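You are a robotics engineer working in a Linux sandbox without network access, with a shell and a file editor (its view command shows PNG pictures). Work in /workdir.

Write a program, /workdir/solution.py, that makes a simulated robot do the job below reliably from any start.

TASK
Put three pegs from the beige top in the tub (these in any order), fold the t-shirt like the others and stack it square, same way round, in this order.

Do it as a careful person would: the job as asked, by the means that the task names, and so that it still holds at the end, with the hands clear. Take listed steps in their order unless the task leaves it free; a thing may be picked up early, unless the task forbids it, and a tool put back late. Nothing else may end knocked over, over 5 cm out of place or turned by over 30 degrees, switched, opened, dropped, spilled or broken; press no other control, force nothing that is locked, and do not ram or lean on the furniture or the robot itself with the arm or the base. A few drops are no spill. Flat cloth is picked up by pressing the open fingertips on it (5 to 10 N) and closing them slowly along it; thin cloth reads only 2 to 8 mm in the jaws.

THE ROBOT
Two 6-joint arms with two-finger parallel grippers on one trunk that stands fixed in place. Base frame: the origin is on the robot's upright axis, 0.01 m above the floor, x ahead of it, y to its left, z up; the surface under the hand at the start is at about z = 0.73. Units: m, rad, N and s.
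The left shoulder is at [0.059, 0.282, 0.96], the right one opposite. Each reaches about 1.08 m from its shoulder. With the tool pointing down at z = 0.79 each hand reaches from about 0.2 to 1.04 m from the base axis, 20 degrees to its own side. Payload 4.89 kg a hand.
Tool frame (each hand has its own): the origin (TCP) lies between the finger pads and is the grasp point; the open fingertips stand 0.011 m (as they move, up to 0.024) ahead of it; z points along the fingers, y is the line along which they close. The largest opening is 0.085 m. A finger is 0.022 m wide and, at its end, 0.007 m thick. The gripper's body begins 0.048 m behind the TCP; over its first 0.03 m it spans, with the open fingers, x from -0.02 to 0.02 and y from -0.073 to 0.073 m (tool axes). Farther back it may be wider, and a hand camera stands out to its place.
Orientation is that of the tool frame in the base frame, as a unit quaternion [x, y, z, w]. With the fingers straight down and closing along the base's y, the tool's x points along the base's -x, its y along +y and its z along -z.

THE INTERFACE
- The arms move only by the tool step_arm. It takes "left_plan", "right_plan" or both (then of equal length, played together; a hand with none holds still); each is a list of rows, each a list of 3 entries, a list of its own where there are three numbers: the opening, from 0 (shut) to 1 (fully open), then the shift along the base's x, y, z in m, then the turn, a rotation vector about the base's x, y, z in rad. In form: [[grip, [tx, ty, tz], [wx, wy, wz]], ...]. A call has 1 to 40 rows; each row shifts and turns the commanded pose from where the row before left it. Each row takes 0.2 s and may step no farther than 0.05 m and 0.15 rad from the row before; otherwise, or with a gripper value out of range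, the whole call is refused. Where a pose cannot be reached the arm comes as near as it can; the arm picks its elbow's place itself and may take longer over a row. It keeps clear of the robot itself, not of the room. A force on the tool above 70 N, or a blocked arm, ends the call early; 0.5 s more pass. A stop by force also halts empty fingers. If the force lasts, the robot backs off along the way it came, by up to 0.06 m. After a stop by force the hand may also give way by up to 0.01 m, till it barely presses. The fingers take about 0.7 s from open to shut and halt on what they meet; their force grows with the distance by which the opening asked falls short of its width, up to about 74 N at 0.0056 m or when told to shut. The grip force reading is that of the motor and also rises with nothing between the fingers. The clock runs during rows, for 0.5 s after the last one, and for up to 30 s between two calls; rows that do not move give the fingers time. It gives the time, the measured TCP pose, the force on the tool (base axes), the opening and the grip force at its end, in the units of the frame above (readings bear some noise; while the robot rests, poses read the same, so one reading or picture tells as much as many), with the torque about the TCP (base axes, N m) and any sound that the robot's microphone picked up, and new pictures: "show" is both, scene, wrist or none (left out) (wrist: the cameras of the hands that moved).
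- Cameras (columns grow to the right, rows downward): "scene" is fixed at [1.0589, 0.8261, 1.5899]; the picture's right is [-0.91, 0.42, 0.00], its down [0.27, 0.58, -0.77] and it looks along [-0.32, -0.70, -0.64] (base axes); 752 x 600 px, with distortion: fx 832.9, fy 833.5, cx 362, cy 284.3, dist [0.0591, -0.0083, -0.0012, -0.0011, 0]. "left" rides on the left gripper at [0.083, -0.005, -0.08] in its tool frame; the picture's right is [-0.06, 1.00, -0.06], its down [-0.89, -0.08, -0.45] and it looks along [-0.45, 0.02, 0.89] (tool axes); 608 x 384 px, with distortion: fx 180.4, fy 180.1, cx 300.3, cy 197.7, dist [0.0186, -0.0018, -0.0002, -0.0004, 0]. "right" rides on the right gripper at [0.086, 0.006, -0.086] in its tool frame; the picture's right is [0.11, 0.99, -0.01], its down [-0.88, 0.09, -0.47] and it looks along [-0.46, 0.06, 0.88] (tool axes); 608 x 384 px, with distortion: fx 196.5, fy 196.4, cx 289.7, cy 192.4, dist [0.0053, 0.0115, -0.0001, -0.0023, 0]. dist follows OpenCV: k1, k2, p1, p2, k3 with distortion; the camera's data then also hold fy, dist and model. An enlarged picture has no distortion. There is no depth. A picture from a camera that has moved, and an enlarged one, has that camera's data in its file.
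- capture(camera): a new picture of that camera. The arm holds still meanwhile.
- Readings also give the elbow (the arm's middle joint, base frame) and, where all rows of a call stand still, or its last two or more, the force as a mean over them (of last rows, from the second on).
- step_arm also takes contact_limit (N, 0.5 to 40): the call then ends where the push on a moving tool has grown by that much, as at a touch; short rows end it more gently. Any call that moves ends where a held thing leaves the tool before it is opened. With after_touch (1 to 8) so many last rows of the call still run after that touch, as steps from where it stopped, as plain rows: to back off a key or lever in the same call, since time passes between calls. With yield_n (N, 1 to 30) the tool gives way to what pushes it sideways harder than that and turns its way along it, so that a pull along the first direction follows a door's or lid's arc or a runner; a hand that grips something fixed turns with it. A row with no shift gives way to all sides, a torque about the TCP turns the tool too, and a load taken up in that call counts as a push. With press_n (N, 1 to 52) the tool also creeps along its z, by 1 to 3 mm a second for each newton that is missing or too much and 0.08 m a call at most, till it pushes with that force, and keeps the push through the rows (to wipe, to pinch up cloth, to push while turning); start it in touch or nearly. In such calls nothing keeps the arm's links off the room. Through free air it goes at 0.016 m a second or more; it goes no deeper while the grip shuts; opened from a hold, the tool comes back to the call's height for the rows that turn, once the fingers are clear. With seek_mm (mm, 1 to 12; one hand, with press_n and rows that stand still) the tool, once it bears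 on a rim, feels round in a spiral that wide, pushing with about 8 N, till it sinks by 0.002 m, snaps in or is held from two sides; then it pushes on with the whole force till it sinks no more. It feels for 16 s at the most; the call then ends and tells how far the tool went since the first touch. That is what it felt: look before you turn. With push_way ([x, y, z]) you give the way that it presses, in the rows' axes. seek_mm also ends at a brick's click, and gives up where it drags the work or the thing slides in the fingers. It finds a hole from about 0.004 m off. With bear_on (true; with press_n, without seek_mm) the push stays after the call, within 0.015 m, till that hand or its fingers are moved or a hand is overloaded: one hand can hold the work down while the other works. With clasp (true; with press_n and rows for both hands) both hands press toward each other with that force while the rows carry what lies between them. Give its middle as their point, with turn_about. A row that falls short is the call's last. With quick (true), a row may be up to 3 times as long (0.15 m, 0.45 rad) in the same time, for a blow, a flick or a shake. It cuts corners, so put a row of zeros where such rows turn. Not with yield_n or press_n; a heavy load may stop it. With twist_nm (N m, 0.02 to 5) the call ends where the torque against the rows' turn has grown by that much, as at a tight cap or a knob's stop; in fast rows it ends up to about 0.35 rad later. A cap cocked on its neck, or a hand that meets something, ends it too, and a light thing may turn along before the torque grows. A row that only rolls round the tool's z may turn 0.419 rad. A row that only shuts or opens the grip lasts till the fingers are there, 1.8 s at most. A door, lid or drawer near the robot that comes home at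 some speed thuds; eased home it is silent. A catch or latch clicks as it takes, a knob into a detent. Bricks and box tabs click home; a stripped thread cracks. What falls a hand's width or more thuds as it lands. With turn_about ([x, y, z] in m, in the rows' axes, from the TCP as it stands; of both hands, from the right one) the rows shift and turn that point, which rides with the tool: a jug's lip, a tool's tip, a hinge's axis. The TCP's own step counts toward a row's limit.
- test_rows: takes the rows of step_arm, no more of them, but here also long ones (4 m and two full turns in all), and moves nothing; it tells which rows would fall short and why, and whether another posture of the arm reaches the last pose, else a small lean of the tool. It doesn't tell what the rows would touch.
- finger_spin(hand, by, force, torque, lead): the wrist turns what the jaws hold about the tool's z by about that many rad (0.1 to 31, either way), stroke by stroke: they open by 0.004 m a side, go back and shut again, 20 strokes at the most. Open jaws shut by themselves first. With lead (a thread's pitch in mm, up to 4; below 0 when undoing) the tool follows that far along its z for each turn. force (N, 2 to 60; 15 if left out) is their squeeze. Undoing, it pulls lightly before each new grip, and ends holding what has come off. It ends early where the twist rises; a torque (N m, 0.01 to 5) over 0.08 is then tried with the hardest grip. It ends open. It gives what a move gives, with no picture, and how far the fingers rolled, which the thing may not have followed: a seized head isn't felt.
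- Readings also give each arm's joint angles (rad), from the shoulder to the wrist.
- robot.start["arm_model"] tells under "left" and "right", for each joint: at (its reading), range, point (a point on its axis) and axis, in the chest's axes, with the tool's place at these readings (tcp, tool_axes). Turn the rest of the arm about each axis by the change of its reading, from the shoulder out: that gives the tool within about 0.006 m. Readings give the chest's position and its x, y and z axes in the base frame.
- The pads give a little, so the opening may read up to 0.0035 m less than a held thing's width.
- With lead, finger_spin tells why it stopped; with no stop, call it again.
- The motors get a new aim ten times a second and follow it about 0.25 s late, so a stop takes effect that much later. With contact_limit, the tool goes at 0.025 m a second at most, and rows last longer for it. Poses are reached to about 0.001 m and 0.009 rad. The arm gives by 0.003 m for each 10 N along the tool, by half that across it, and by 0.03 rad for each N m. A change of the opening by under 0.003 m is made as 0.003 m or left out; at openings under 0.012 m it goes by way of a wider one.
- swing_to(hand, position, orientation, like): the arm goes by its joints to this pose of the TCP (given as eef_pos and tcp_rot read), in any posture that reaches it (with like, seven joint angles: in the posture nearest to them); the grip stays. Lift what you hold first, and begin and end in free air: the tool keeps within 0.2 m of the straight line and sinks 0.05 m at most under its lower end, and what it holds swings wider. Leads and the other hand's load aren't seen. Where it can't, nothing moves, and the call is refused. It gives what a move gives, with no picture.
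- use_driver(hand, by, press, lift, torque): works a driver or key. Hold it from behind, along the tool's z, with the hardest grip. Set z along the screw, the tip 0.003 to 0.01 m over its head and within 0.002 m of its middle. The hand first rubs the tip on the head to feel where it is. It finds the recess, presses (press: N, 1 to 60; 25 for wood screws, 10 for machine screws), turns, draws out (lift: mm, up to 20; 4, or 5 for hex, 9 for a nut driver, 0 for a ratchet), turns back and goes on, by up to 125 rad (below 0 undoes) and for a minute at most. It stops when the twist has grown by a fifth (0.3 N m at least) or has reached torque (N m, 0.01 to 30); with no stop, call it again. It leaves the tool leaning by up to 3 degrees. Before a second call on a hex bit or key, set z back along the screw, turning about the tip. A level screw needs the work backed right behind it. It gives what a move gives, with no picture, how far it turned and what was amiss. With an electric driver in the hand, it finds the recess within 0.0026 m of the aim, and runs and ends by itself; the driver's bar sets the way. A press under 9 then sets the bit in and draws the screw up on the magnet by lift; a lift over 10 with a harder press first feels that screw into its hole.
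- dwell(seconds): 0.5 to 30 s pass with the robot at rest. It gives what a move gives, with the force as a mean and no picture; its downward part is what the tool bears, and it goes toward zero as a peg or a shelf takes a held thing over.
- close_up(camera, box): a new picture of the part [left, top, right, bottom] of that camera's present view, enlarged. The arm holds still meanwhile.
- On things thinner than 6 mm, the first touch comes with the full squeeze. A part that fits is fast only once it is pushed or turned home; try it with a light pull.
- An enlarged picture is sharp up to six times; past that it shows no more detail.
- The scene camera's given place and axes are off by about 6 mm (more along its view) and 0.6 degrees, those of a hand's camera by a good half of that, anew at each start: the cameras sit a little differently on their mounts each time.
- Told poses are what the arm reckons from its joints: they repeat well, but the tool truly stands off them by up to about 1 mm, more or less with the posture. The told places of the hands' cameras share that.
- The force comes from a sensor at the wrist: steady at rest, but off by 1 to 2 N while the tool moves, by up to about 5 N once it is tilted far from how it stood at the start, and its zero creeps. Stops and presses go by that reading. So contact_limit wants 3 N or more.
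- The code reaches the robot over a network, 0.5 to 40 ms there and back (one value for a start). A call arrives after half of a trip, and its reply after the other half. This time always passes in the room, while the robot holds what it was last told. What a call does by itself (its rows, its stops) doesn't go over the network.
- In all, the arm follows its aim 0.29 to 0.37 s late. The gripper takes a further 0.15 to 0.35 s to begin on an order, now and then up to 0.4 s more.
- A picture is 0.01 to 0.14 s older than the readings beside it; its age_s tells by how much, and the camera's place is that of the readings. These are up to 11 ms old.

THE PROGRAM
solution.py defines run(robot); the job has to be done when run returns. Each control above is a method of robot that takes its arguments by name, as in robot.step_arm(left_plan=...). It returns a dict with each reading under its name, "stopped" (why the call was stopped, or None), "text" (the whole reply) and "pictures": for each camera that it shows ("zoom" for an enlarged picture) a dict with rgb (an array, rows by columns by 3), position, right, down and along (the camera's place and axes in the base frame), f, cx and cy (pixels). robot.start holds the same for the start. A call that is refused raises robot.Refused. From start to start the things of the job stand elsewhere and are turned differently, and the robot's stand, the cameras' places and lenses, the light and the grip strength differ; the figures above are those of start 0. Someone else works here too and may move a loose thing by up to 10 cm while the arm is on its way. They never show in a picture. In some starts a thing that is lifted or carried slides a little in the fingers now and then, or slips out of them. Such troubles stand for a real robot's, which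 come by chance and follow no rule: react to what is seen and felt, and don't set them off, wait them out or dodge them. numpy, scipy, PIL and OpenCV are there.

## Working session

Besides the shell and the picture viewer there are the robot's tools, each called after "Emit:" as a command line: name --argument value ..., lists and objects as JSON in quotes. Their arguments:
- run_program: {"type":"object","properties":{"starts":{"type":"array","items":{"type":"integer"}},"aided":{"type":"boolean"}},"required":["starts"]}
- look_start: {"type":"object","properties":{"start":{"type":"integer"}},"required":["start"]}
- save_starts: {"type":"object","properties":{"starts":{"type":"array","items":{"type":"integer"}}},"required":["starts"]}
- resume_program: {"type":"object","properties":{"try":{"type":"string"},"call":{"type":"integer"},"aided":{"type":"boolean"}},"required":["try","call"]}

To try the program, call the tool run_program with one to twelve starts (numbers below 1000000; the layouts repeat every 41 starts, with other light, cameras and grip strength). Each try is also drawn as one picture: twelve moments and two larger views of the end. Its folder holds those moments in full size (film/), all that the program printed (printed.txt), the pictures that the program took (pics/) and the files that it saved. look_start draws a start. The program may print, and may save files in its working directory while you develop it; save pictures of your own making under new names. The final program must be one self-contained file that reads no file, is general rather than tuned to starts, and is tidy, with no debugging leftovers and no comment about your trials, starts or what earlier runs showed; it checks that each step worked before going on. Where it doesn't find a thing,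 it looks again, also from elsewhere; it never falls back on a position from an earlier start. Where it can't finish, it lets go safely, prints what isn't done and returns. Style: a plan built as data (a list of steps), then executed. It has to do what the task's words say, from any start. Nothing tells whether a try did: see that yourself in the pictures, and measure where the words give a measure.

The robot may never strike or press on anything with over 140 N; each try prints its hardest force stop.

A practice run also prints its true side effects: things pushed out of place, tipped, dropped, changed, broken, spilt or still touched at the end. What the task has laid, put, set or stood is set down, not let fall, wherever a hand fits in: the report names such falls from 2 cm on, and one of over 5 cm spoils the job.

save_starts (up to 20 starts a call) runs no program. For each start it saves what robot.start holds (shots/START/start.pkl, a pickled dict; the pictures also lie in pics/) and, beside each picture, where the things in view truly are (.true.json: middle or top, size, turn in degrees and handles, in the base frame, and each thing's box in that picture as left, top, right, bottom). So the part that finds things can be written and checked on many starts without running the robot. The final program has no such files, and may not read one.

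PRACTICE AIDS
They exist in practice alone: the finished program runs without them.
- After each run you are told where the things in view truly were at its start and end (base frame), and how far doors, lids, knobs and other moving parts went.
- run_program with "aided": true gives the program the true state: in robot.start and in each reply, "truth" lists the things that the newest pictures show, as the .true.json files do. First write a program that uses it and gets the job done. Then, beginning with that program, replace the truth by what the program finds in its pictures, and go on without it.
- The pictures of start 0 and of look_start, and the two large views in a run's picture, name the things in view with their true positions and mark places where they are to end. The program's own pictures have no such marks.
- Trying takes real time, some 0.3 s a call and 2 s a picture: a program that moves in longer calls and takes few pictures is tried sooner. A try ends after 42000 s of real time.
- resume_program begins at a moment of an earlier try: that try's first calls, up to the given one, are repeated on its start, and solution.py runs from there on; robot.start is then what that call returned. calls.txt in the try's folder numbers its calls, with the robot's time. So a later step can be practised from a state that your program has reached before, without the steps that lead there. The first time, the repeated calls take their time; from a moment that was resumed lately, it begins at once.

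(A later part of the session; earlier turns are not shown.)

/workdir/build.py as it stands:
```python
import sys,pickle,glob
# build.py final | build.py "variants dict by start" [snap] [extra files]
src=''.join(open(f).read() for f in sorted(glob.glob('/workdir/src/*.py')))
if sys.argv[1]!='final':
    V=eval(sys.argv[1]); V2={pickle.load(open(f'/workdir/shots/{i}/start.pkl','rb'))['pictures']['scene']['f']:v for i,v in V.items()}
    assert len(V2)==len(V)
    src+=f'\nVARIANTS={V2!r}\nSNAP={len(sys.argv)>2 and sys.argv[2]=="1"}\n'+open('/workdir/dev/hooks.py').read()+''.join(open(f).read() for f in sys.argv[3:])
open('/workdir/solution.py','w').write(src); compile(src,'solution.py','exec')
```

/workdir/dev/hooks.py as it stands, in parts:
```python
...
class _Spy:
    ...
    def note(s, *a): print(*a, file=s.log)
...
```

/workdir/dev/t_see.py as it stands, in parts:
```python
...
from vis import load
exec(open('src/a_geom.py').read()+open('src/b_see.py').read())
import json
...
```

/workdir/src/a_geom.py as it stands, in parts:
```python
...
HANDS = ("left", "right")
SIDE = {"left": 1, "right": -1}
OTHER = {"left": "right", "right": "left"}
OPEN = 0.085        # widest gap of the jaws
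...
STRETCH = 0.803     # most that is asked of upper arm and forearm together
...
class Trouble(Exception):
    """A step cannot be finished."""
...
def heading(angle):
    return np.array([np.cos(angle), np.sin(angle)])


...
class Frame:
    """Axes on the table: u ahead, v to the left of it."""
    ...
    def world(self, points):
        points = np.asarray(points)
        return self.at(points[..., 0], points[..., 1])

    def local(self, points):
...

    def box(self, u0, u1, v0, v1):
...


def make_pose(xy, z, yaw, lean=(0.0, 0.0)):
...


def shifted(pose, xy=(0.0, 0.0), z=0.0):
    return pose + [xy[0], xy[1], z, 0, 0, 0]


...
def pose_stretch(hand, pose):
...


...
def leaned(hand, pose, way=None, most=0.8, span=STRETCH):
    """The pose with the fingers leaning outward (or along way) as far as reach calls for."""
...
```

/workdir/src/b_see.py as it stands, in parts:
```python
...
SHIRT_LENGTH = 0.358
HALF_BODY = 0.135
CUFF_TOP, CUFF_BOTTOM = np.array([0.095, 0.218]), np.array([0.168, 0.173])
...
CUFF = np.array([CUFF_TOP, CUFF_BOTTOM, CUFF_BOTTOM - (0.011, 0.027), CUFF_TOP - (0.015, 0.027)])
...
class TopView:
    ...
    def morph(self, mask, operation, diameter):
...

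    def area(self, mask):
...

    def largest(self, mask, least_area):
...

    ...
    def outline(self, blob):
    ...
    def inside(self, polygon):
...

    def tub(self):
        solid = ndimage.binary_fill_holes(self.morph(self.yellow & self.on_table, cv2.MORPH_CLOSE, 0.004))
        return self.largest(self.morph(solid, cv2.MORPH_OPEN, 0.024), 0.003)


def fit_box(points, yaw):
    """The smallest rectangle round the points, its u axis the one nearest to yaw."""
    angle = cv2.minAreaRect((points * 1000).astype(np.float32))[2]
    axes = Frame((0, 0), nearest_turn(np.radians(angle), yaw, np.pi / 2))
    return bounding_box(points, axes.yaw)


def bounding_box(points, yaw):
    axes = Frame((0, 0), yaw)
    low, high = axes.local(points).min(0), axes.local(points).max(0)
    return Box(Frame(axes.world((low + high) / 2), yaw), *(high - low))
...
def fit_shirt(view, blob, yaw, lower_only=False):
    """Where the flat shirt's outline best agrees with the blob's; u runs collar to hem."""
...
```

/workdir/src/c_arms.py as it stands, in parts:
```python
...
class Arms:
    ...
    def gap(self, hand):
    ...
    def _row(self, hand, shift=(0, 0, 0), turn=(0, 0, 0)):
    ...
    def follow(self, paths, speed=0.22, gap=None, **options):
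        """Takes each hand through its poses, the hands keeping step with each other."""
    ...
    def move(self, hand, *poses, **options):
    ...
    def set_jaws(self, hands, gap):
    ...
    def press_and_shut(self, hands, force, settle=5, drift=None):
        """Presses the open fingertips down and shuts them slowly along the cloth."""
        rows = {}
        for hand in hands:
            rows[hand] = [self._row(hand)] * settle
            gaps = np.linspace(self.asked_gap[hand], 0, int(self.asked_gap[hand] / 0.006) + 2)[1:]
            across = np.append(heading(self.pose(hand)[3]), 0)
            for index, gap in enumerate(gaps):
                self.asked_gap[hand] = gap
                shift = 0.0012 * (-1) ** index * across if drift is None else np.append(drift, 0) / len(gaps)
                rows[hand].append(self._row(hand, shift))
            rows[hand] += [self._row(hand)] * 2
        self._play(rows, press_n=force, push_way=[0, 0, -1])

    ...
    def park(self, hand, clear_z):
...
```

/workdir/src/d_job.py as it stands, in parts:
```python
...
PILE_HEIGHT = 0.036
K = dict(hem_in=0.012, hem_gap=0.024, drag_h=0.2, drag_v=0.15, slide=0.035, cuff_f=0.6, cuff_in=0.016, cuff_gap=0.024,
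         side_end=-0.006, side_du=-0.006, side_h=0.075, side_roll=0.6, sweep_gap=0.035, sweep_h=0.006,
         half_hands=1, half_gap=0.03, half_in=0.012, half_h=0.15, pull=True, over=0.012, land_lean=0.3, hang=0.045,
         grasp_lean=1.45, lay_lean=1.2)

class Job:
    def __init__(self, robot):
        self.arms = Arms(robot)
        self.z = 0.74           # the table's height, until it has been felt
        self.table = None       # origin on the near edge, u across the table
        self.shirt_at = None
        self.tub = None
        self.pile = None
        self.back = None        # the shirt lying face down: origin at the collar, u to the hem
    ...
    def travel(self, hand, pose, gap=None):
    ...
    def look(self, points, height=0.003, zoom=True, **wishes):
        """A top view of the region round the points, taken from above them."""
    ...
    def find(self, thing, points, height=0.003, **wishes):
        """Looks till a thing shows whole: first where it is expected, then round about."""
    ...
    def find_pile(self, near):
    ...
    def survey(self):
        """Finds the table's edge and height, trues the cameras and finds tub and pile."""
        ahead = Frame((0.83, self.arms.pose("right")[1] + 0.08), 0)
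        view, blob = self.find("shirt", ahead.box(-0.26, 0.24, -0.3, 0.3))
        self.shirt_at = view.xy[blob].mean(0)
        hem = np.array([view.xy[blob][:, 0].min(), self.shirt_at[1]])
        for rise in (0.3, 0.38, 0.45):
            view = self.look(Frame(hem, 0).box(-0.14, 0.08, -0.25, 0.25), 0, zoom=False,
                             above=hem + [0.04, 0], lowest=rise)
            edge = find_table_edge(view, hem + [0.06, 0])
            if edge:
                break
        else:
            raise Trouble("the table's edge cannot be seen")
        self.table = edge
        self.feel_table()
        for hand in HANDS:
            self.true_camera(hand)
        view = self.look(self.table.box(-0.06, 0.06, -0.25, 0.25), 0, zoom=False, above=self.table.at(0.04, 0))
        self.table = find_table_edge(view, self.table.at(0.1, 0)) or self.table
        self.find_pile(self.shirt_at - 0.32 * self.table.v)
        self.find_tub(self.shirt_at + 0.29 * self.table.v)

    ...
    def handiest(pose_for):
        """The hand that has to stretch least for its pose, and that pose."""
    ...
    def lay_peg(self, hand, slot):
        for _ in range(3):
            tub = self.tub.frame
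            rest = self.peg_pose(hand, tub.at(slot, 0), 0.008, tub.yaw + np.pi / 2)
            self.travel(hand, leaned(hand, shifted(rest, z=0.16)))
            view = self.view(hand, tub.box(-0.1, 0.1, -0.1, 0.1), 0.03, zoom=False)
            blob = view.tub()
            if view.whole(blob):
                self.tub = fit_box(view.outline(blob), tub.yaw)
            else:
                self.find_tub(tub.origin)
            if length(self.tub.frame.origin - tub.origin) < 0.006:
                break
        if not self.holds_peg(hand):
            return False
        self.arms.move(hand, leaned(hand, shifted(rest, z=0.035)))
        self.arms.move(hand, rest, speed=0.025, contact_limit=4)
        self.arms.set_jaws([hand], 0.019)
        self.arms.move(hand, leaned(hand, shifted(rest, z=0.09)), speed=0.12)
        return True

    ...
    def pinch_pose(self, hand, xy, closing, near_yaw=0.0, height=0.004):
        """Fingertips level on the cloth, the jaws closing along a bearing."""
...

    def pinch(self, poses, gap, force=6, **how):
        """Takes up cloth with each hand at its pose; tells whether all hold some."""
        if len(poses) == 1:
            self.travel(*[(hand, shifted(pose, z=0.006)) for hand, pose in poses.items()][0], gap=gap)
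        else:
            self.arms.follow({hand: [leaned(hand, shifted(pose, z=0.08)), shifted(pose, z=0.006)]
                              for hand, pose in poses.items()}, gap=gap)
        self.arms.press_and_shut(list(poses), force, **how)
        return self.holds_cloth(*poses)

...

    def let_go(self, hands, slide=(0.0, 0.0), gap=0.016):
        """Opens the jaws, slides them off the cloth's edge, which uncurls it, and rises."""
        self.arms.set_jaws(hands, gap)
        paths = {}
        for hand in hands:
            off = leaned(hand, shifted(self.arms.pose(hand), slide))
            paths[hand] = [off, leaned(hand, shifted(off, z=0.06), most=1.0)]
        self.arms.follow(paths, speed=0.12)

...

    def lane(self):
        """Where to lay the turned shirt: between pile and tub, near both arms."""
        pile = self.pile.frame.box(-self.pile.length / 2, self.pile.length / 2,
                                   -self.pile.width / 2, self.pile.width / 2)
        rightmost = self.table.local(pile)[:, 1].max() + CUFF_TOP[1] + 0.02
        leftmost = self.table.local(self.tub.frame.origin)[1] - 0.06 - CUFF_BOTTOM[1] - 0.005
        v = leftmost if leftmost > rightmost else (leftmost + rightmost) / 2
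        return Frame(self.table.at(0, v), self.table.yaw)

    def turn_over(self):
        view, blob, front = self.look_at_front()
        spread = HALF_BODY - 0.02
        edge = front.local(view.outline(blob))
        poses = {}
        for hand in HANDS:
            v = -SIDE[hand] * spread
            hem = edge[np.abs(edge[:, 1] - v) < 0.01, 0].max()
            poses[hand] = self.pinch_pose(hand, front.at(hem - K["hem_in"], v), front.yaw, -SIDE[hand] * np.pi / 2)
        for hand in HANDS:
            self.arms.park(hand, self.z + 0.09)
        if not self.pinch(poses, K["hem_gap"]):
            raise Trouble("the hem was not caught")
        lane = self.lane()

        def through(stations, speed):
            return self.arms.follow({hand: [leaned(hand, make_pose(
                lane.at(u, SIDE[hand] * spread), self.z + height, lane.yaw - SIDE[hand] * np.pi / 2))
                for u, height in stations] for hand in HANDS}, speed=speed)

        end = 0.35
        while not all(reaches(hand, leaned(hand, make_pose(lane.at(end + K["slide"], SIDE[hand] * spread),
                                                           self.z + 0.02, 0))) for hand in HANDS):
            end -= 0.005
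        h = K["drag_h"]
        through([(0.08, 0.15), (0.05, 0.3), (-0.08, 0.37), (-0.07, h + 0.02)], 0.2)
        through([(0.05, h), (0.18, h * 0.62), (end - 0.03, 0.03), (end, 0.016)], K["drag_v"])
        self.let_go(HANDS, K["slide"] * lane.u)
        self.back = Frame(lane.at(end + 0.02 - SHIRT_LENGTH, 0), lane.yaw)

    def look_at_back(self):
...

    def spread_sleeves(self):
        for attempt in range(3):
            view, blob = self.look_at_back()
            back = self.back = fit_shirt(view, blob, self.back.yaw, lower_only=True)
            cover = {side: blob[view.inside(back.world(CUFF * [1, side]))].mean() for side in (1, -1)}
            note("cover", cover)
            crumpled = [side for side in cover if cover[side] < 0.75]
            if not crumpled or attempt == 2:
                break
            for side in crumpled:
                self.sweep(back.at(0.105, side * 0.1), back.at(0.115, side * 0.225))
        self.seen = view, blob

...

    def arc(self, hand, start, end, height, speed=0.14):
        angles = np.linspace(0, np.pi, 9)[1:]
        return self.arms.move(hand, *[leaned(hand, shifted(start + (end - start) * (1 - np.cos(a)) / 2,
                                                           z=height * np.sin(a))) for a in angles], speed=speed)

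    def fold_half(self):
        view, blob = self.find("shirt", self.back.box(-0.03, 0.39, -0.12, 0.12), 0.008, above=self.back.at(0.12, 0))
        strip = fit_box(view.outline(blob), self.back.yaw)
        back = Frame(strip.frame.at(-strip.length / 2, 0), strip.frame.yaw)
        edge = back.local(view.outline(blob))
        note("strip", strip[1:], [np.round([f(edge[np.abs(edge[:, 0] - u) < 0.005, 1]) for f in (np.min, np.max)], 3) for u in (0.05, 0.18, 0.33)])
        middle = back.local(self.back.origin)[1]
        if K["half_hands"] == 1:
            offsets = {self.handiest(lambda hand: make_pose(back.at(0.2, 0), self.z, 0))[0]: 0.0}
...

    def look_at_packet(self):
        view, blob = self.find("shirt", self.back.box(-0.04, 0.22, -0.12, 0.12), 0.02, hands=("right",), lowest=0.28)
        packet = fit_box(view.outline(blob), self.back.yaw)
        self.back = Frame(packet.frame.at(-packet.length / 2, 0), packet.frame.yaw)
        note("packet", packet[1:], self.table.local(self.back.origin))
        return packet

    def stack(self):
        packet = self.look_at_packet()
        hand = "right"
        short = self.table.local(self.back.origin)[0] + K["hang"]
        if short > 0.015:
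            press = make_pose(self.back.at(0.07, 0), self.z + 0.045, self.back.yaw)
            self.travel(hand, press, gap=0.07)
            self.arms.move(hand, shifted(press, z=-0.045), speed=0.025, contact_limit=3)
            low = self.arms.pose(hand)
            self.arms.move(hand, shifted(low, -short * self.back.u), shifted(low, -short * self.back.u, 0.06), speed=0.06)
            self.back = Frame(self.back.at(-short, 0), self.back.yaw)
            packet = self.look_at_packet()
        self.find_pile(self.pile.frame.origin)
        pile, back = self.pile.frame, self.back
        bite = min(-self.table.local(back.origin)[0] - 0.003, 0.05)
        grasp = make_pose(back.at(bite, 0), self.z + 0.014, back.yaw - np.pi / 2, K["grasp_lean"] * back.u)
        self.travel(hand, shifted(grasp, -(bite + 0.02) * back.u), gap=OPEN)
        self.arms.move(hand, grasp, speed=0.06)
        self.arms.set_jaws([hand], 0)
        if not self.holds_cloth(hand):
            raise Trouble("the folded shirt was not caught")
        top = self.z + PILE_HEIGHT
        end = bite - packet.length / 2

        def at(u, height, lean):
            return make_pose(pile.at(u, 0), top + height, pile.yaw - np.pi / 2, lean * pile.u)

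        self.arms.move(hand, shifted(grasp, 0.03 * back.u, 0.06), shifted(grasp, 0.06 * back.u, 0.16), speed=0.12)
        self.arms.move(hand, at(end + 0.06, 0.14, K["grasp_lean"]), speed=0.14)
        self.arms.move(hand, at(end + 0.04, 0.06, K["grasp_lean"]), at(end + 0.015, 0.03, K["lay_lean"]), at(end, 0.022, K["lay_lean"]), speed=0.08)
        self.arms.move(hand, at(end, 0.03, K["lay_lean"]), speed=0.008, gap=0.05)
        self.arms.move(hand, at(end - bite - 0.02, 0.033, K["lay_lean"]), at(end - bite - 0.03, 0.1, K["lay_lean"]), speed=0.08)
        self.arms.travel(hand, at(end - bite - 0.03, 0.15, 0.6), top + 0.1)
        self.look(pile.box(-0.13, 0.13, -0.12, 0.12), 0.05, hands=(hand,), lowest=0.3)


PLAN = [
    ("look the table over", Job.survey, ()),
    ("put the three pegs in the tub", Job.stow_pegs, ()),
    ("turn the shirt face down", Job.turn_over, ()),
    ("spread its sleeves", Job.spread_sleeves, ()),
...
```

View /workdir/pics/m0.png

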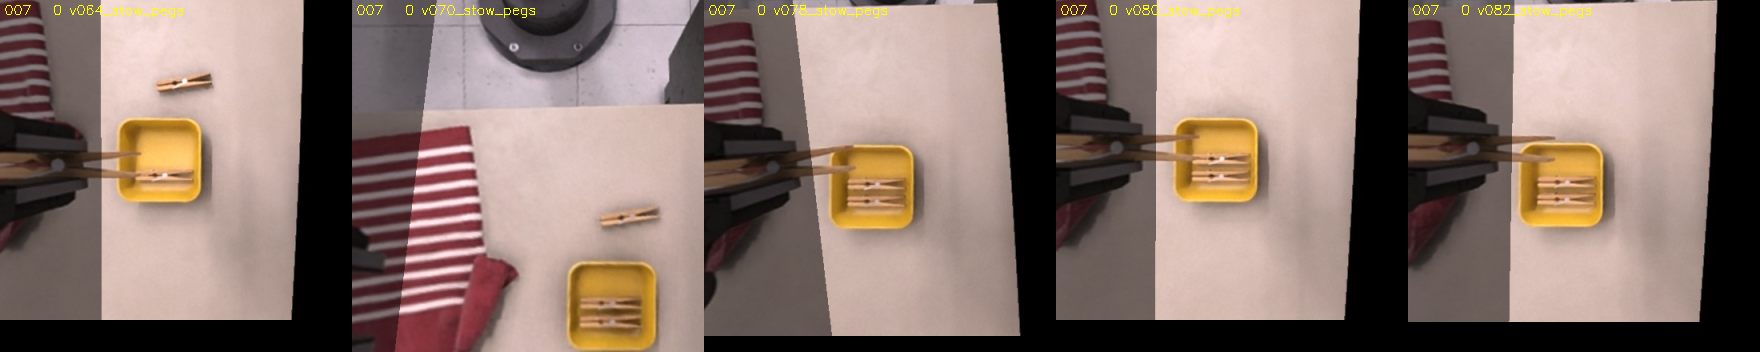

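```bash
cd /workdir && python3 - <<'EOF'
s=open('src/b_see.py').read()
a=s.index('    def tub(self):'); b=s.index('def fit_box')
s=s[:a]+'''    def tub(self):
        """The hull of the yellow, since pegs may hide parts of it."""
        yellow = self.morph(self.yellow & self.on_table, cv2.MORPH_OPEN, 0.006)
        if self.area(yellow) < 0.002:
            return None
        yellow &= self.cool < 0.7 * np.median(self.cool[yellow])
        blob = self.largest(self.morph(yellow, cv2.MORPH_OPEN, 0.004), 0.002)
        return None if blob is None else self.hull(blob)

    def hull(self, blob):
        corners = cv2.convexHull(np.argwhere(blob).astype(np.int32))[:, 0]
        return self.inside(self.corner + self.cell * corners)


'''+s[b:]
open('src/b_see.py','w').write(s)

s=open('src/c_arms.py').read()
s=s.replace("rows[hand] += [self._row(hand)] * 2\n","rows[hand] += [self._row(hand)] * 4\n")
open('src/c_arms.py','w').write(s)

s=open('src/d_job.py').read()
a=s.index('K = dict('); b=s.index('class Job')
s=s[:a]+'''K = dict(hem_in=0.012, hem_gap=0.034, drag_h=0.2, drag_v=0.08, slide=0.035, cuff_f=0.65, cuff_in=0.014, cuff_gap=0.03,
         side_end=-0.02, side_du=-0.018, side_twist=0.1, side_h=0.07, side_roll=0.8, side_z=0.03, sweep_h=0.006,
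         half_gap=0.045, half_in=0.018, half_v=0.056, half_h=0.14, over=0.03, land_lean=0.4, land_z=0.035, hang=0.048,
         grasp_lean=1.45, lay_lean=1.2, carry="hang", dab=False)


'''+s[b:]
s=s.replace('''        self.arms.move(hand, rest, speed=0.025, contact_limit=4)
        self.arms.set_jaws([hand], 0.019)''','''        self.arms.move(hand, rest, speed=0.025, contact_limit=4)
        note("peg over rest", self.arms.pose(hand)[2] - rest[2], self.tub[1:])
        self.arms.set_jaws([hand], 0.019)''')
a=s.index('    def pinch(self'); b=s.index('    def let_go')
s=s[:a]+'''    def reach_down(self, poses, gap):
        """Brings one or both hands from above to their poses."""
        if len(poses) == 1:
            self.travel(*next(iter(poses.items())), gap=gap)
            return
        for hand in HANDS:
            self.arms.park(hand, self.z + 0.09)
        self.arms.follow({hand: [leaned(hand, shifted(pose, z=0.08)), pose] for hand, pose in poses.items()}, gap=gap)

    def pinch(self, poses, gap):
        """Takes up cloth with each hand at its pose; tells whether all hold some."""
        self.reach_down({hand: shifted(pose, z=0.006) for hand, pose in poses.items()}, gap)
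        empty = list(poses)
        for force, wider in ((6, 0.008), (8, 0.016), (10, 0.0)):
            self.arms.press_and_shut(empty, force)
            empty = [hand for hand in empty if not self.holds_cloth(hand)]
            if not empty:
                return True
            self.arms.follow({hand: [shifted(poses[hand], z=0.025)] for hand in empty})
            self.arms.set_jaws(empty, gap + wider)
            self.arms.follow({hand: [shifted(poses[hand], z=0.006)] for hand in empty})
        self.let_go(list(poses))
        return False

    def holds_cloth(self, *hands):
        return all(self.arms.gap(hand) > 0.001 for hand in hands)

'''+s[b:]
a=s.index('    def lane(self'); b=s.index('    def turn_over')
s=s[:a]+'''    def lane(self):
        """Where to lay the turned shirt: between pile and tub, near both arms."""
        def room(box, side):
            """How near to the box the shirt's middle line can come, the box on that side."""
            corners = box.frame.box(-box.length / 2, box.length / 2, -box.width / 2, box.width / 2)
            u, v = self.table.local(np.linspace(corners, np.roll(corners, 1, 0), 9).reshape(-1, 2)).T
            half = np.interp(u, [0.13, 0.2, 0.22], [CUFF_TOP[1], CUFF_BOTTOM[1], HALF_BODY + 0.015])
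            return side * np.min(side * v - half - 0.015)

        leftmost, rightmost = room(self.tub, 1), room(self.pile, -1)
        note("lane", leftmost, rightmost)
        v = leftmost if leftmost > rightmost else 0.7 * leftmost + 0.3 * rightmost
        return Frame(self.table.at(0, v), self.table.yaw)

'''+s[b:]
s=s.replace('''        for hand in HANDS:
            self.arms.park(hand, self.z + 0.09)
        if not self.pinch(poses, K["hem_gap"]):''','''        if not self.pinch(poses, K["hem_gap"]):''')
a=s.index('    def spread_sleeves'); b=s.index('    def arc(')
s=s[:a]+'''    def slide(self, spot, shift, yaw, height):
        """Slides cloth over the table under the open fingertips."""
        hand, _ = self.handiest(lambda hand: make_pose(spot + shift / 2, self.z, 0))
        poses = [leaned(hand, make_pose(xy, self.z + 0.01, yaw), heading(yaw), span=STRETCH - 0.01) for xy in (spot, spot + shift)]
        press = make_pose(spot, self.z + height, yaw, max((pose[4:] for pose in poses), key=length))
        self.travel(hand, press, gap=0.07)
        self.arms.move(hand, shifted(press, z=-height), speed=0.025, contact_limit=3)
        end = shifted(self.arms.pose(hand), shift)
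        self.arms.move(hand, end, leaned(hand, shifted(end, z=0.06)), speed=0.07)

    def spread_sleeves(self):
        swept = {1: 0, -1: 0}
        for attempt in range(5):
            view, blob = self.look_at_back()
            back = self.back = fit_shirt(view, blob, self.back.yaw, lower_only=True)
            margin = self.table.local(back.origin)[0]
            cover = {side: blob[view.inside(back.world(CUFF * [1, side]))].mean() for side in (1, -1)}
            note("cover", np.round(list(cover.values()), 2), "margin", margin)
            crumpled = [side for side in cover if cover[side] < 0.75 and swept[side] < 2]
            if margin < 0.008 and attempt < 2:
                self.slide(back.at(0.26, 0), (0.02 - margin) * back.u, back.yaw, 0.025)
                self.back = Frame(back.at(0.02 - margin, 0), back.yaw)
                continue
            if not crumpled:
                break
            for side in crumpled:
                swept[side] += 1
                self.sweep(side)
        self.seen = view, blob

    def sweep(self, side):
        """One hand holds the far shoulder while the other combs a sleeve outward."""
        back = self.back
        hand = "left" if side > 0 else "right"
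        other = OTHER[hand]
        first, last = (self.pinch_pose(hand, back.at(u, side * v), back.yaw, -side * np.pi / 2, K["sweep_h"])
                       for u, v in ((0.105, 0.1), (0.115, 0.225)))
        hold = self.pinch_pose(other, back.at(0.1, -side * 0.09), back.yaw, side * np.pi / 2, 0.002)
        self.reach_down({hand: first, other: hold}, 0.035)
        self.arms.move(hand, last, speed=0.1)
        self.arms.follow({hand: [leaned(hand, shifted(last, z=0.09))], other: [leaned(other, shifted(hold, z=0.09))]})

    def fold_side(self, side):
        back = self.back
        cuff = CUFF_TOP + K["cuff_f"] * (CUFF_BOTTOM - CUFF_TOP)
        view, blob = self.seen
        edge = back.local(view.outline(blob)) * [1, side]
        out = edge[np.abs(edge[:, 0] - cuff[0]) < 0.003, 1].max() - K["cuff_in"]
        end = 0.156 - out + 0.025 + K["side_end"]
        inward = -side * back.v

        def landing(hand):
            return make_pose(back.at(cuff[0] + K["side_du"], side * end), self.z + K["side_z"],
                             back.yaw - side * K["side_twist"], -K["side_roll"] * inward)

        hand = min(HANDS, key=lambda hand: max(pose_stretch(hand, landing(hand)), pose_stretch(
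            hand, make_pose(back.at(cuff[0], side * out), self.z, 0))))
        start = self.pinch_pose(hand, back.at(cuff[0], side * out), back.yaw + np.pi / 2)
        if not self.pinch({hand: start}, K["cuff_gap"]):
            raise Trouble("the sleeve was not caught")
        self.arc(hand, start, landing(hand), K["side_h"])
        self.let_go([hand], K["slide"] * inward)

'''+s[b:]
a=s.index('    def fold_half'); b=s.index('    def look_at_packet')
s=s[:a]+'''    def look_at_strip(self):
        view, blob = self.find("shirt", self.back.box(-0.03, 0.39, -0.12, 0.12), 0.01, above=self.back.at(0.16, 0), lowest=0.3)
        edge = self.back.local(view.outline(blob))
        note("strip", np.round([edge[:, 0].min(), edge[:, 0].max()], 3), *[np.round([f(edge[np.abs(edge[:, 0] - u) < 0.005, 1]) for f in (np.min, np.max)], 3) for u in (0.05, 0.18, 0.33)])
        return edge

    def fold_half(self):
        edge = self.look_at_strip()
        back = self.back
        if K["dab"]:
            for u in (0.33, 0.3, 0.27, 0.24):
                pose = self.pinch_pose("right", back.at(u, -0.06), back.yaw + np.pi / 2, height=0.0)
                self.travel("right", shifted(pose, z=0.03), gap=0.0)
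                self.arms.move("right", pose, pose, pose, pose, speed=0.05)
                self.arms.move("right", shifted(pose, z=0.03))
            edge = self.look_at_strip()
        inset = -self.table.local(back.origin)[0]
        grip = 0.008 + K["half_in"]

        def at(hand, u, height, lean=0.0):
            pose = make_pose(back.at(u, SIDE[hand] * K["half_v"]), self.z + height, back.yaw - SIDE[hand] * np.pi / 2,
                             lean * back.u - 0.08 * SIDE[hand] * back.v)
            return leaned(hand, leaned(hand, pose, back.v, most=0.3 + abs(lean)), back.u)

        if not self.pinch({hand: at(hand, grip, 0.006) for hand in HANDS}, K["half_gap"]):
            raise Trouble("the collar was not caught")
        hem = inset + 0.26
        note("hem planned", hem - 0.013, "neck planned", hem + K["over"] - 0.026)
        h, lean = K["half_h"], K["land_lean"]
        stations = [(grip - 0.005, 0.02), (grip + hem - SHIRT_LENGTH + 0.005, 0.03), (hem - 0.265, 0.75 * h), (hem - 0.2, h),
                    (hem - 0.13, h, -0.3 * lean), (hem - 0.06, 0.8 * h, -0.7 * lean),
                    (hem + K["over"] - grip - 0.008, 0.07, -lean), (hem + K["over"] - grip, K["land_z"], -lean)]
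        for part in (stations[:-4], stations[-4:]):
            self.arms.follow({hand: [at(hand, *station) for station in part] for hand in HANDS}, speed=0.12)
            self.view("right", back.box(0.1, 0.3, -0.1, 0.1), 0.01, zoom=False)
        self.let_go(HANDS, K["slide"] * back.u, gap=0.025)
        self.back = Frame(back.at(hem - 0.165, 0), back.yaw)

'''+s[b:]
a=s.index('    def stack'); b=s.index('PLAN = [')
s=s[:a]+'''    def stack(self):
        packet = self.look_at_packet()
        hand = "right"
        self.find_pile(self.pile.frame.origin)
        short = self.table.local(self.back.origin)[0] + K["hang"]
        self.slide(self.back.at(0.08, 0), -short * self.back.u, self.back.yaw, 0.045)
        self.back = Frame(self.back.at(-short, 0), self.back.yaw)
        packet = self.look_at_packet()
        pile, back = self.pile.frame, self.back
        bite = min(-self.table.local(back.origin)[0] - 0.003, 0.055)
        grasp = make_pose(back.at(bite, 0), self.z + 0.014, back.yaw - np.pi / 2, K["grasp_lean"] * back.u)
        self.travel(hand, shifted(grasp, -(bite + 0.02) * back.u), gap=OPEN)
        self.arms.move(hand, grasp, speed=0.06)
        self.arms.set_jaws([hand], 0)
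        if not self.holds_cloth(hand):
            raise Trouble("the folded shirt was not caught")
        top = self.z + PILE_HEIGHT
        end = bite - 0.08

        def at(u, height, lean):
            return make_pose(pile.at(u, 0), top + height, pile.yaw - np.pi / 2, lean * pile.u)

        lay = K["lay_lean"]
        if K["carry"] == "hang":
            self.arms.move(hand, make_pose(back.at(bite + 0.02, 0), self.z + 0.06, grasp[3], 1.1 * back.u),
                           make_pose(back.at(bite + 0.08, 0), self.z + 0.19, grasp[3], 0.4 * back.u), speed=0.12)
            self.arms.move(hand, at(0.11, 0.155, 0.4), speed=0.14)
            self.arms.move(hand, at(0.11, 0.115, 0.4), at(0.05, 0.1, 0.6), speed=0.08)
        else:
            self.arms.move(hand, shifted(grasp, 0.02 * back.u, 0.06), shifted(grasp, 0.05 * back.u, 0.16), speed=0.12)
            self.arms.move(hand, at(0.085, 0.14, 1.45), speed=0.14)
            self.arms.move(hand, at(0.085, 0.09, 1.45), at(0.04, 0.07, 1.35), speed=0.08)
        self.arms.move(hand, at(end + 0.025, 0.04, lay), at(end, 0.022, lay), speed=0.08)
        self.arms.move(hand, at(end, 0.03, lay), speed=0.008, gap=0.05)
        self.arms.move(hand, at(end - bite - 0.02, 0.033, lay), at(end - bite - 0.03, 0.1, lay), speed=0.08)
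        self.arms.travel(hand, at(end - bite - 0.03, 0.15, 0.6), top + 0.1)
        self.look(pile.box(-0.13, 0.13, -0.12, 0.12), 0.05, hands=(hand,), lowest=0.3)


'''+s[b:]
open('src/d_job.py','w').write(s)
EOF
python3 build.py "{19:dict(),43:dict(carry='level',dab=True),84:dict(side_end=-.03,carry='level',half_h=.11),7:dict(side_du=-.03,side_twist=.2),12:dict(side_roll=1.0,side_z=.04,carry='level'),13:dict(half_gap=.06,half_in=.025),0:dict(side_end=-.03,half_h=.11)}" 1
```

```text
(no output)
```

Emit:
run_program --starts '[19,43,84,7,12,13,0]' --aided true

```text
start 19: the program ran to its end; ended at 271 s after 146 calls; force stops 0; side effects: none; picture: runs/008_start19/film.png
truly, at the start (base frame, m): peg middle [0.704, 0.102, 0.739], turned -94.0 degrees; shirt tub top [0.892, 0.085, 0.737], turned -111.0 degrees; peg middle [0.755, 0.018, 0.739], turned -101.0 degrees; peg middle [0.783, 0.165, 0.739], turned -97.0 degrees; striped t-shirt middle [0.838, -0.217, 0.736], its own corners (two of the hem, then the upper outer ends) [[0.658, -0.079, 0.736], [0.653, -0.348, 0.738], [0.922, -0.427, 0.737], [0.929, -0.009, 0.737]], the middle of its top edge [0.998, -0.219, 0.735], 100% lying open; tub middle [0.892, 0.085, 0.748], turned -111.0 degrees
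truly, at the end (base frame, m): peg middle [0.863, 0.095, 0.742], turned -132.0 degrees; shirt tub top [0.882, 0.097, 0.737], turned -132.0 degrees; peg middle [0.855, 0.106, 0.742], turned -132.0 degrees; peg middle [0.844, 0.12, 0.743], turned -132.0 degrees; striped t-shirt middle [0.795, -0.159, 0.743], its own corners (two of the hem, then the upper outer ends) [[0.918, -0.078, 0.739], [0.967, -0.182, 0.746], [0.721, -0.092, 0.76], [0.696, -0.18, 0.75]], the middle of its top edge [0.644, -0.13, 0.735], 45% lying open
Stopped: the collar was not caught. Not done: fold the collar over to the hem; stack the shirt on the pile.

start 43: the program ran to its end; ended at 294 s after 166 calls; force stops 0; side effects: none; picture: runs/008_start43/film.png
truly, at the start (base frame, m): peg middle [0.736, 0.295, 0.745], turned -74.0 degrees; shirt tub top [0.849, 0.237, 0.744], turned -73.0 degrees; peg middle [0.755, 0.113, 0.745], turned -112.0 degrees; peg middle [0.692, 0.267, 0.745], turned -59.0 degrees; striped t-shirt middle [0.856, -0.065, 0.742], its own corners (two of the hem, then the upper outer ends) [[0.652, 0.033, 0.742], [0.703, -0.231, 0.745], [0.982, -0.253, 0.743], [0.902, 0.157, 0.743]], the middle of its top edge [1.014, -0.034, 0.742], 100% lying open; tub middle [0.849, 0.237, 0.756], turned -73.0 degrees
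truly, at the end (base frame, m): peg middle [0.873, 0.244, 0.749], turned -73.0 degrees; shirt tub top [0.849, 0.237, 0.744], turned -73.0 degrees; peg middle [0.853, 0.239, 0.749], turned -72.0 degrees; peg middle [0.829, 0.231, 0.749], turned -73.0 degrees; striped t-shirt middle [0.803, -0.356, 0.792], its own corners (two of the hem, then the upper outer ends) [[0.832, -0.388, 0.784], [0.839, -0.372, 0.789], [0.864, -0.324, 0.786], [0.848, -0.418, 0.791]], the middle of its top edge [0.904, -0.356, 0.783], 28% lying open; folded blue t-shirt middle [0.805, -0.353, 0.768]

start 84: the program ran to its end; ended at 138 s after 83 calls; force stops 0; side effects: none; picture: runs/008_start84/film.png
truly, at the start (base frame, m): peg middle [0.736, 0.294, 0.745], turned -74.0 degrees; shirt tub top [0.849, 0.237, 0.744], turned -73.0 degrees; peg middle [0.755, 0.113, 0.745], turned -112.0 degrees; peg middle [0.692, 0.266, 0.745], turned -59.0 degrees; striped t-shirt middle [0.856, -0.065, 0.742], its own corners (two of the hem, then the upper outer ends) [[0.652, 0.033, 0.742], [0.703, -0.231, 0.745], [0.982, -0.253, 0.743], [0.902, 0.157, 0.743]], the middle of its top edge [1.014, -0.034, 0.742], 100% lying open; folded blue t-shirt middle [0.807, -0.353, 0.769]; folded green t-shirt middle [0.813, -0.359, 0.75]
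truly, at the end (base frame, m): peg middle [0.874, 0.244, 0.749], turned -73.0 degrees; shirt tub top [0.849, 0.237, 0.744], turned -73.0 degrees; peg middle [0.85, 0.237, 0.749], turned -73.0 degrees; peg middle [0.65, 0.189, 0.745], turned -62.0 degrees; striped t-shirt middle [0.856, -0.065, 0.742], its own corners (two of the hem, then the upper outer ends) [[0.652, 0.033, 0.742], [0.703, -0.231, 0.745], [0.982, -0.253, 0.743], [0.902, 0.157, 0.743]], the middle of its top edge [1.014, -0.034, 0.742], 100% lying open; folded blue t-shirt middle [0.807, -0.353, 0.769]
Stopped: not all three pegs are in the tub. Not done: put the three pegs in the tub; turn the shirt face down; spread its sleeves; fold the left side in; fold the right side in; fold the collar over to the hem; stack the shirt on the pile.

start 7: the program ran to its end; ended at 288 s after 148 calls; force stops 0; side effects: none; picture: runs/008_start7/film.png
truly, at the start (base frame, m): peg middle [0.665, -0.095, 0.738], turned -92.0 degrees; shirt tub top [0.874, -0.064, 0.738], turned -97.0 degrees; peg middle [0.731, -0.144, 0.738], turned -146.0 degrees; peg middle [0.774, -0.004, 0.738], turned -115.0 degrees; striped t-shirt middle [0.79, -0.341, 0.736], its own corners (two of the hem, then the upper outer ends) [[0.632, -0.178, 0.736], [0.588, -0.444, 0.738], [0.842, -0.562, 0.737], [0.911, -0.149, 0.737]], the middle of its top edge [0.949, -0.368, 0.735], 100% lying open; folded blue t-shirt middle [0.71, -0.661, 0.763]; folded green t-shirt middle [0.715, -0.668, 0.743]
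truly, at the end (base frame, m): peg middle [0.902, -0.063, 0.742], turned -97.0 degrees; shirt tub top [0.874, -0.064, 0.738], turned -97.0 degrees; peg middle [0.878, -0.063, 0.742], turned -97.0 degrees; peg middle [0.853, -0.058, 0.742], turned -97.0 degrees; striped t-shirt middle [0.628, -0.257, 0.716], its own corners (two of the hem, then the upper outer ends) [[0.757, -0.168, 0.745], [0.71, -0.391, 0.748], [0.564, -0.213, 0.658], [0.565, -0.239, 0.676]], the middle of its top edge [0.587, -0.247, 0.617], 37% lying open
Stopped: the collar was not caught. Not done: fold the collar over to the hem; stack the shirt on the pile.

start 12: the program ran to its end; ended at 344 s after 168 calls; force stops 0; side effects: none; picture: runs/008_start12/film.png
truly, at the start (base frame, m): peg middle [0.766, 0.044, 0.743], turned -117.0 degrees; shirt tub top [0.885, 0.097, 0.742], turned -99.0 degrees; peg middle [0.7, 0.09, 0.743], turned -59.0 degrees; peg middle [0.784, 0.133, 0.743], turned -73.0 degrees; striped t-shirt middle [0.836, -0.2, 0.74], its own corners (two of the hem, then the upper outer ends) [[0.653, -0.065, 0.74], [0.654, -0.335, 0.743], [0.924, -0.409, 0.741], [0.923, 0.009, 0.741]], the middle of its top edge [0.997, -0.2, 0.74], 100% lying open; folded blue t-shirt middle [0.813, -0.547, 0.767]; folded green t-shirt middle [0.819, -0.552, 0.747]; tub middle [0.885, 0.097, 0.753], turned -99.0 degrees
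truly, at the end (base frame, m): peg middle [0.931, 0.12, 0.747], turned -120.0 degrees; shirt tub top [0.908, 0.13, 0.742], turned -119.0 degrees; peg middle [0.912, 0.129, 0.747], turned -120.0 degrees; peg middle [0.891, 0.142, 0.747], turned -120.0 degrees; striped t-shirt middle [0.825, -0.558, 0.794], its own corners (two of the hem, then the upper outer ends) [[0.825, -0.456, 0.768], [0.899, -0.581, 0.785], [0.857, -0.521, 0.791], [0.879, -0.601, 0.795]], the middle of its top edge [0.907, -0.535, 0.775], 28% lying open

start 13: the program crashed; ended at 234 s after 126 calls; force stops 1, the hardest at 84 N; side effects: none; picture: runs/008_start13/film.png
truly, at the start (base frame, m): peg middle [0.743, 0.136, 0.742], turned -85.0 degrees; shirt tub top [0.875, 0.042, 0.741], turned -90.0 degrees; peg middle [0.761, -0.017, 0.742], turned -129.0 degrees; peg middle [0.786, 0.084, 0.742], turned -75.0 degrees; striped t-shirt middle [0.818, -0.247, 0.741], its own corners (two of the hem, then the upper outer ends) [[0.645, -0.099, 0.739], [0.632, -0.368, 0.741], [0.899, -0.454, 0.74], [0.893, -0.163, 0.758]], the middle of its top edge [0.978, -0.248, 0.739], 98% lying open; folded blue t-shirt middle [0.707, -0.494, 0.767]
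truly, at the end (base frame, m): peg middle [0.943, 0.042, 0.746], turned -102.0 degrees; shirt tub top [0.919, 0.043, 0.741], turned -103.0 degrees; peg middle [0.924, 0.043, 0.746], turned -103.0 degrees; peg middle [0.9, 0.048, 0.746], turned -103.0 degrees; striped t-shirt middle [0.718, -0.435, 0.759], its own corners (two of the hem, then the upper outer ends) [[0.668, -0.377, 0.759], [0.714, -0.329, 0.752], [0.65, -0.475, 0.759], [0.722, -0.449, 0.778]], the middle of its top edge [0.74, -0.456, 0.79], 24% lying open
solution.py:874: RuntimeWarning: Mean of empty slice.
  cover = {side: blob[view.inside(back.world(CUFF * [1, side]))].mean() for side in (1, -1)}
  ret = ret.dtype.type(ret / rcount)
Traceback (most recent call last):
  File "solution.py", line 1077, in run
    try: _run(spy)
         ~~~~^^^^^
  File "solution.py", line 1026, in run
    step(job, *arguments)
    ~~~~^^^^^^^^^^^^^^^^^
  File "solution.py", line 905, in fold_side
    out = edge[np.abs(edge[:, 0] - cuff[0]) < 0.003, 1].max() - K["cuff_in"]
          ~~~~~~~~~~~~~~~~~~~~~~~~~~~~~~~~~~~~~~~~~~~~~~~~~^^
ValueError: zero-size array to reduction operation maximum which has no identity

start 0: the program ran to its end; ended at 279 s after 158 calls; force stops 0; side effects: none; picture: runs/008_start0/film.png
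truly, at the start (base frame, m): peg middle [0.776, 0.042, 0.735], turned -116.0 degrees; shirt tub top [0.884, 0.151, 0.734], turned -90.0 degrees; peg middle [0.737, 0.162, 0.735], turned -94.0 degrees; peg middle [0.778, 0.177, 0.735], turned -81.0 degrees; striped t-shirt middle [0.854, -0.139, 0.734], its own corners (two of the hem, then the upper outer ends) [[0.663, -0.027, 0.732], [0.698, -0.294, 0.734], [0.979, -0.327, 0.733], [0.835, -0.015, 0.744]], the middle of its top edge [1.008, -0.107, 0.732], 96% lying open; folded blue t-shirt middle [0.847, -0.453, 0.759]; folded green t-shirt middle [0.85, -0.46, 0.74]; tub middle [0.884, 0.151, 0.746], turned -90.0 degrees
truly, at the end (base frame, m): peg middle [0.909, 0.152, 0.739], turned -90.0 degrees; shirt tub top [0.887, 0.151, 0.734], turned -91.0 degrees; peg middle [0.892, 0.153, 0.739], turned -90.0 degrees; peg middle [0.863, 0.156, 0.739], turned -90.0 degrees; striped t-shirt middle [0.836, -0.461, 0.786], its own corners (two of the hem, then the upper outer ends) [[0.896, -0.371, 0.766], [0.881, -0.467, 0.77], [0.876, -0.416, 0.787], [0.852, -0.502, 0.788]], the middle of its top edge [0.917, -0.486, 0.771], 25% lying open
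```

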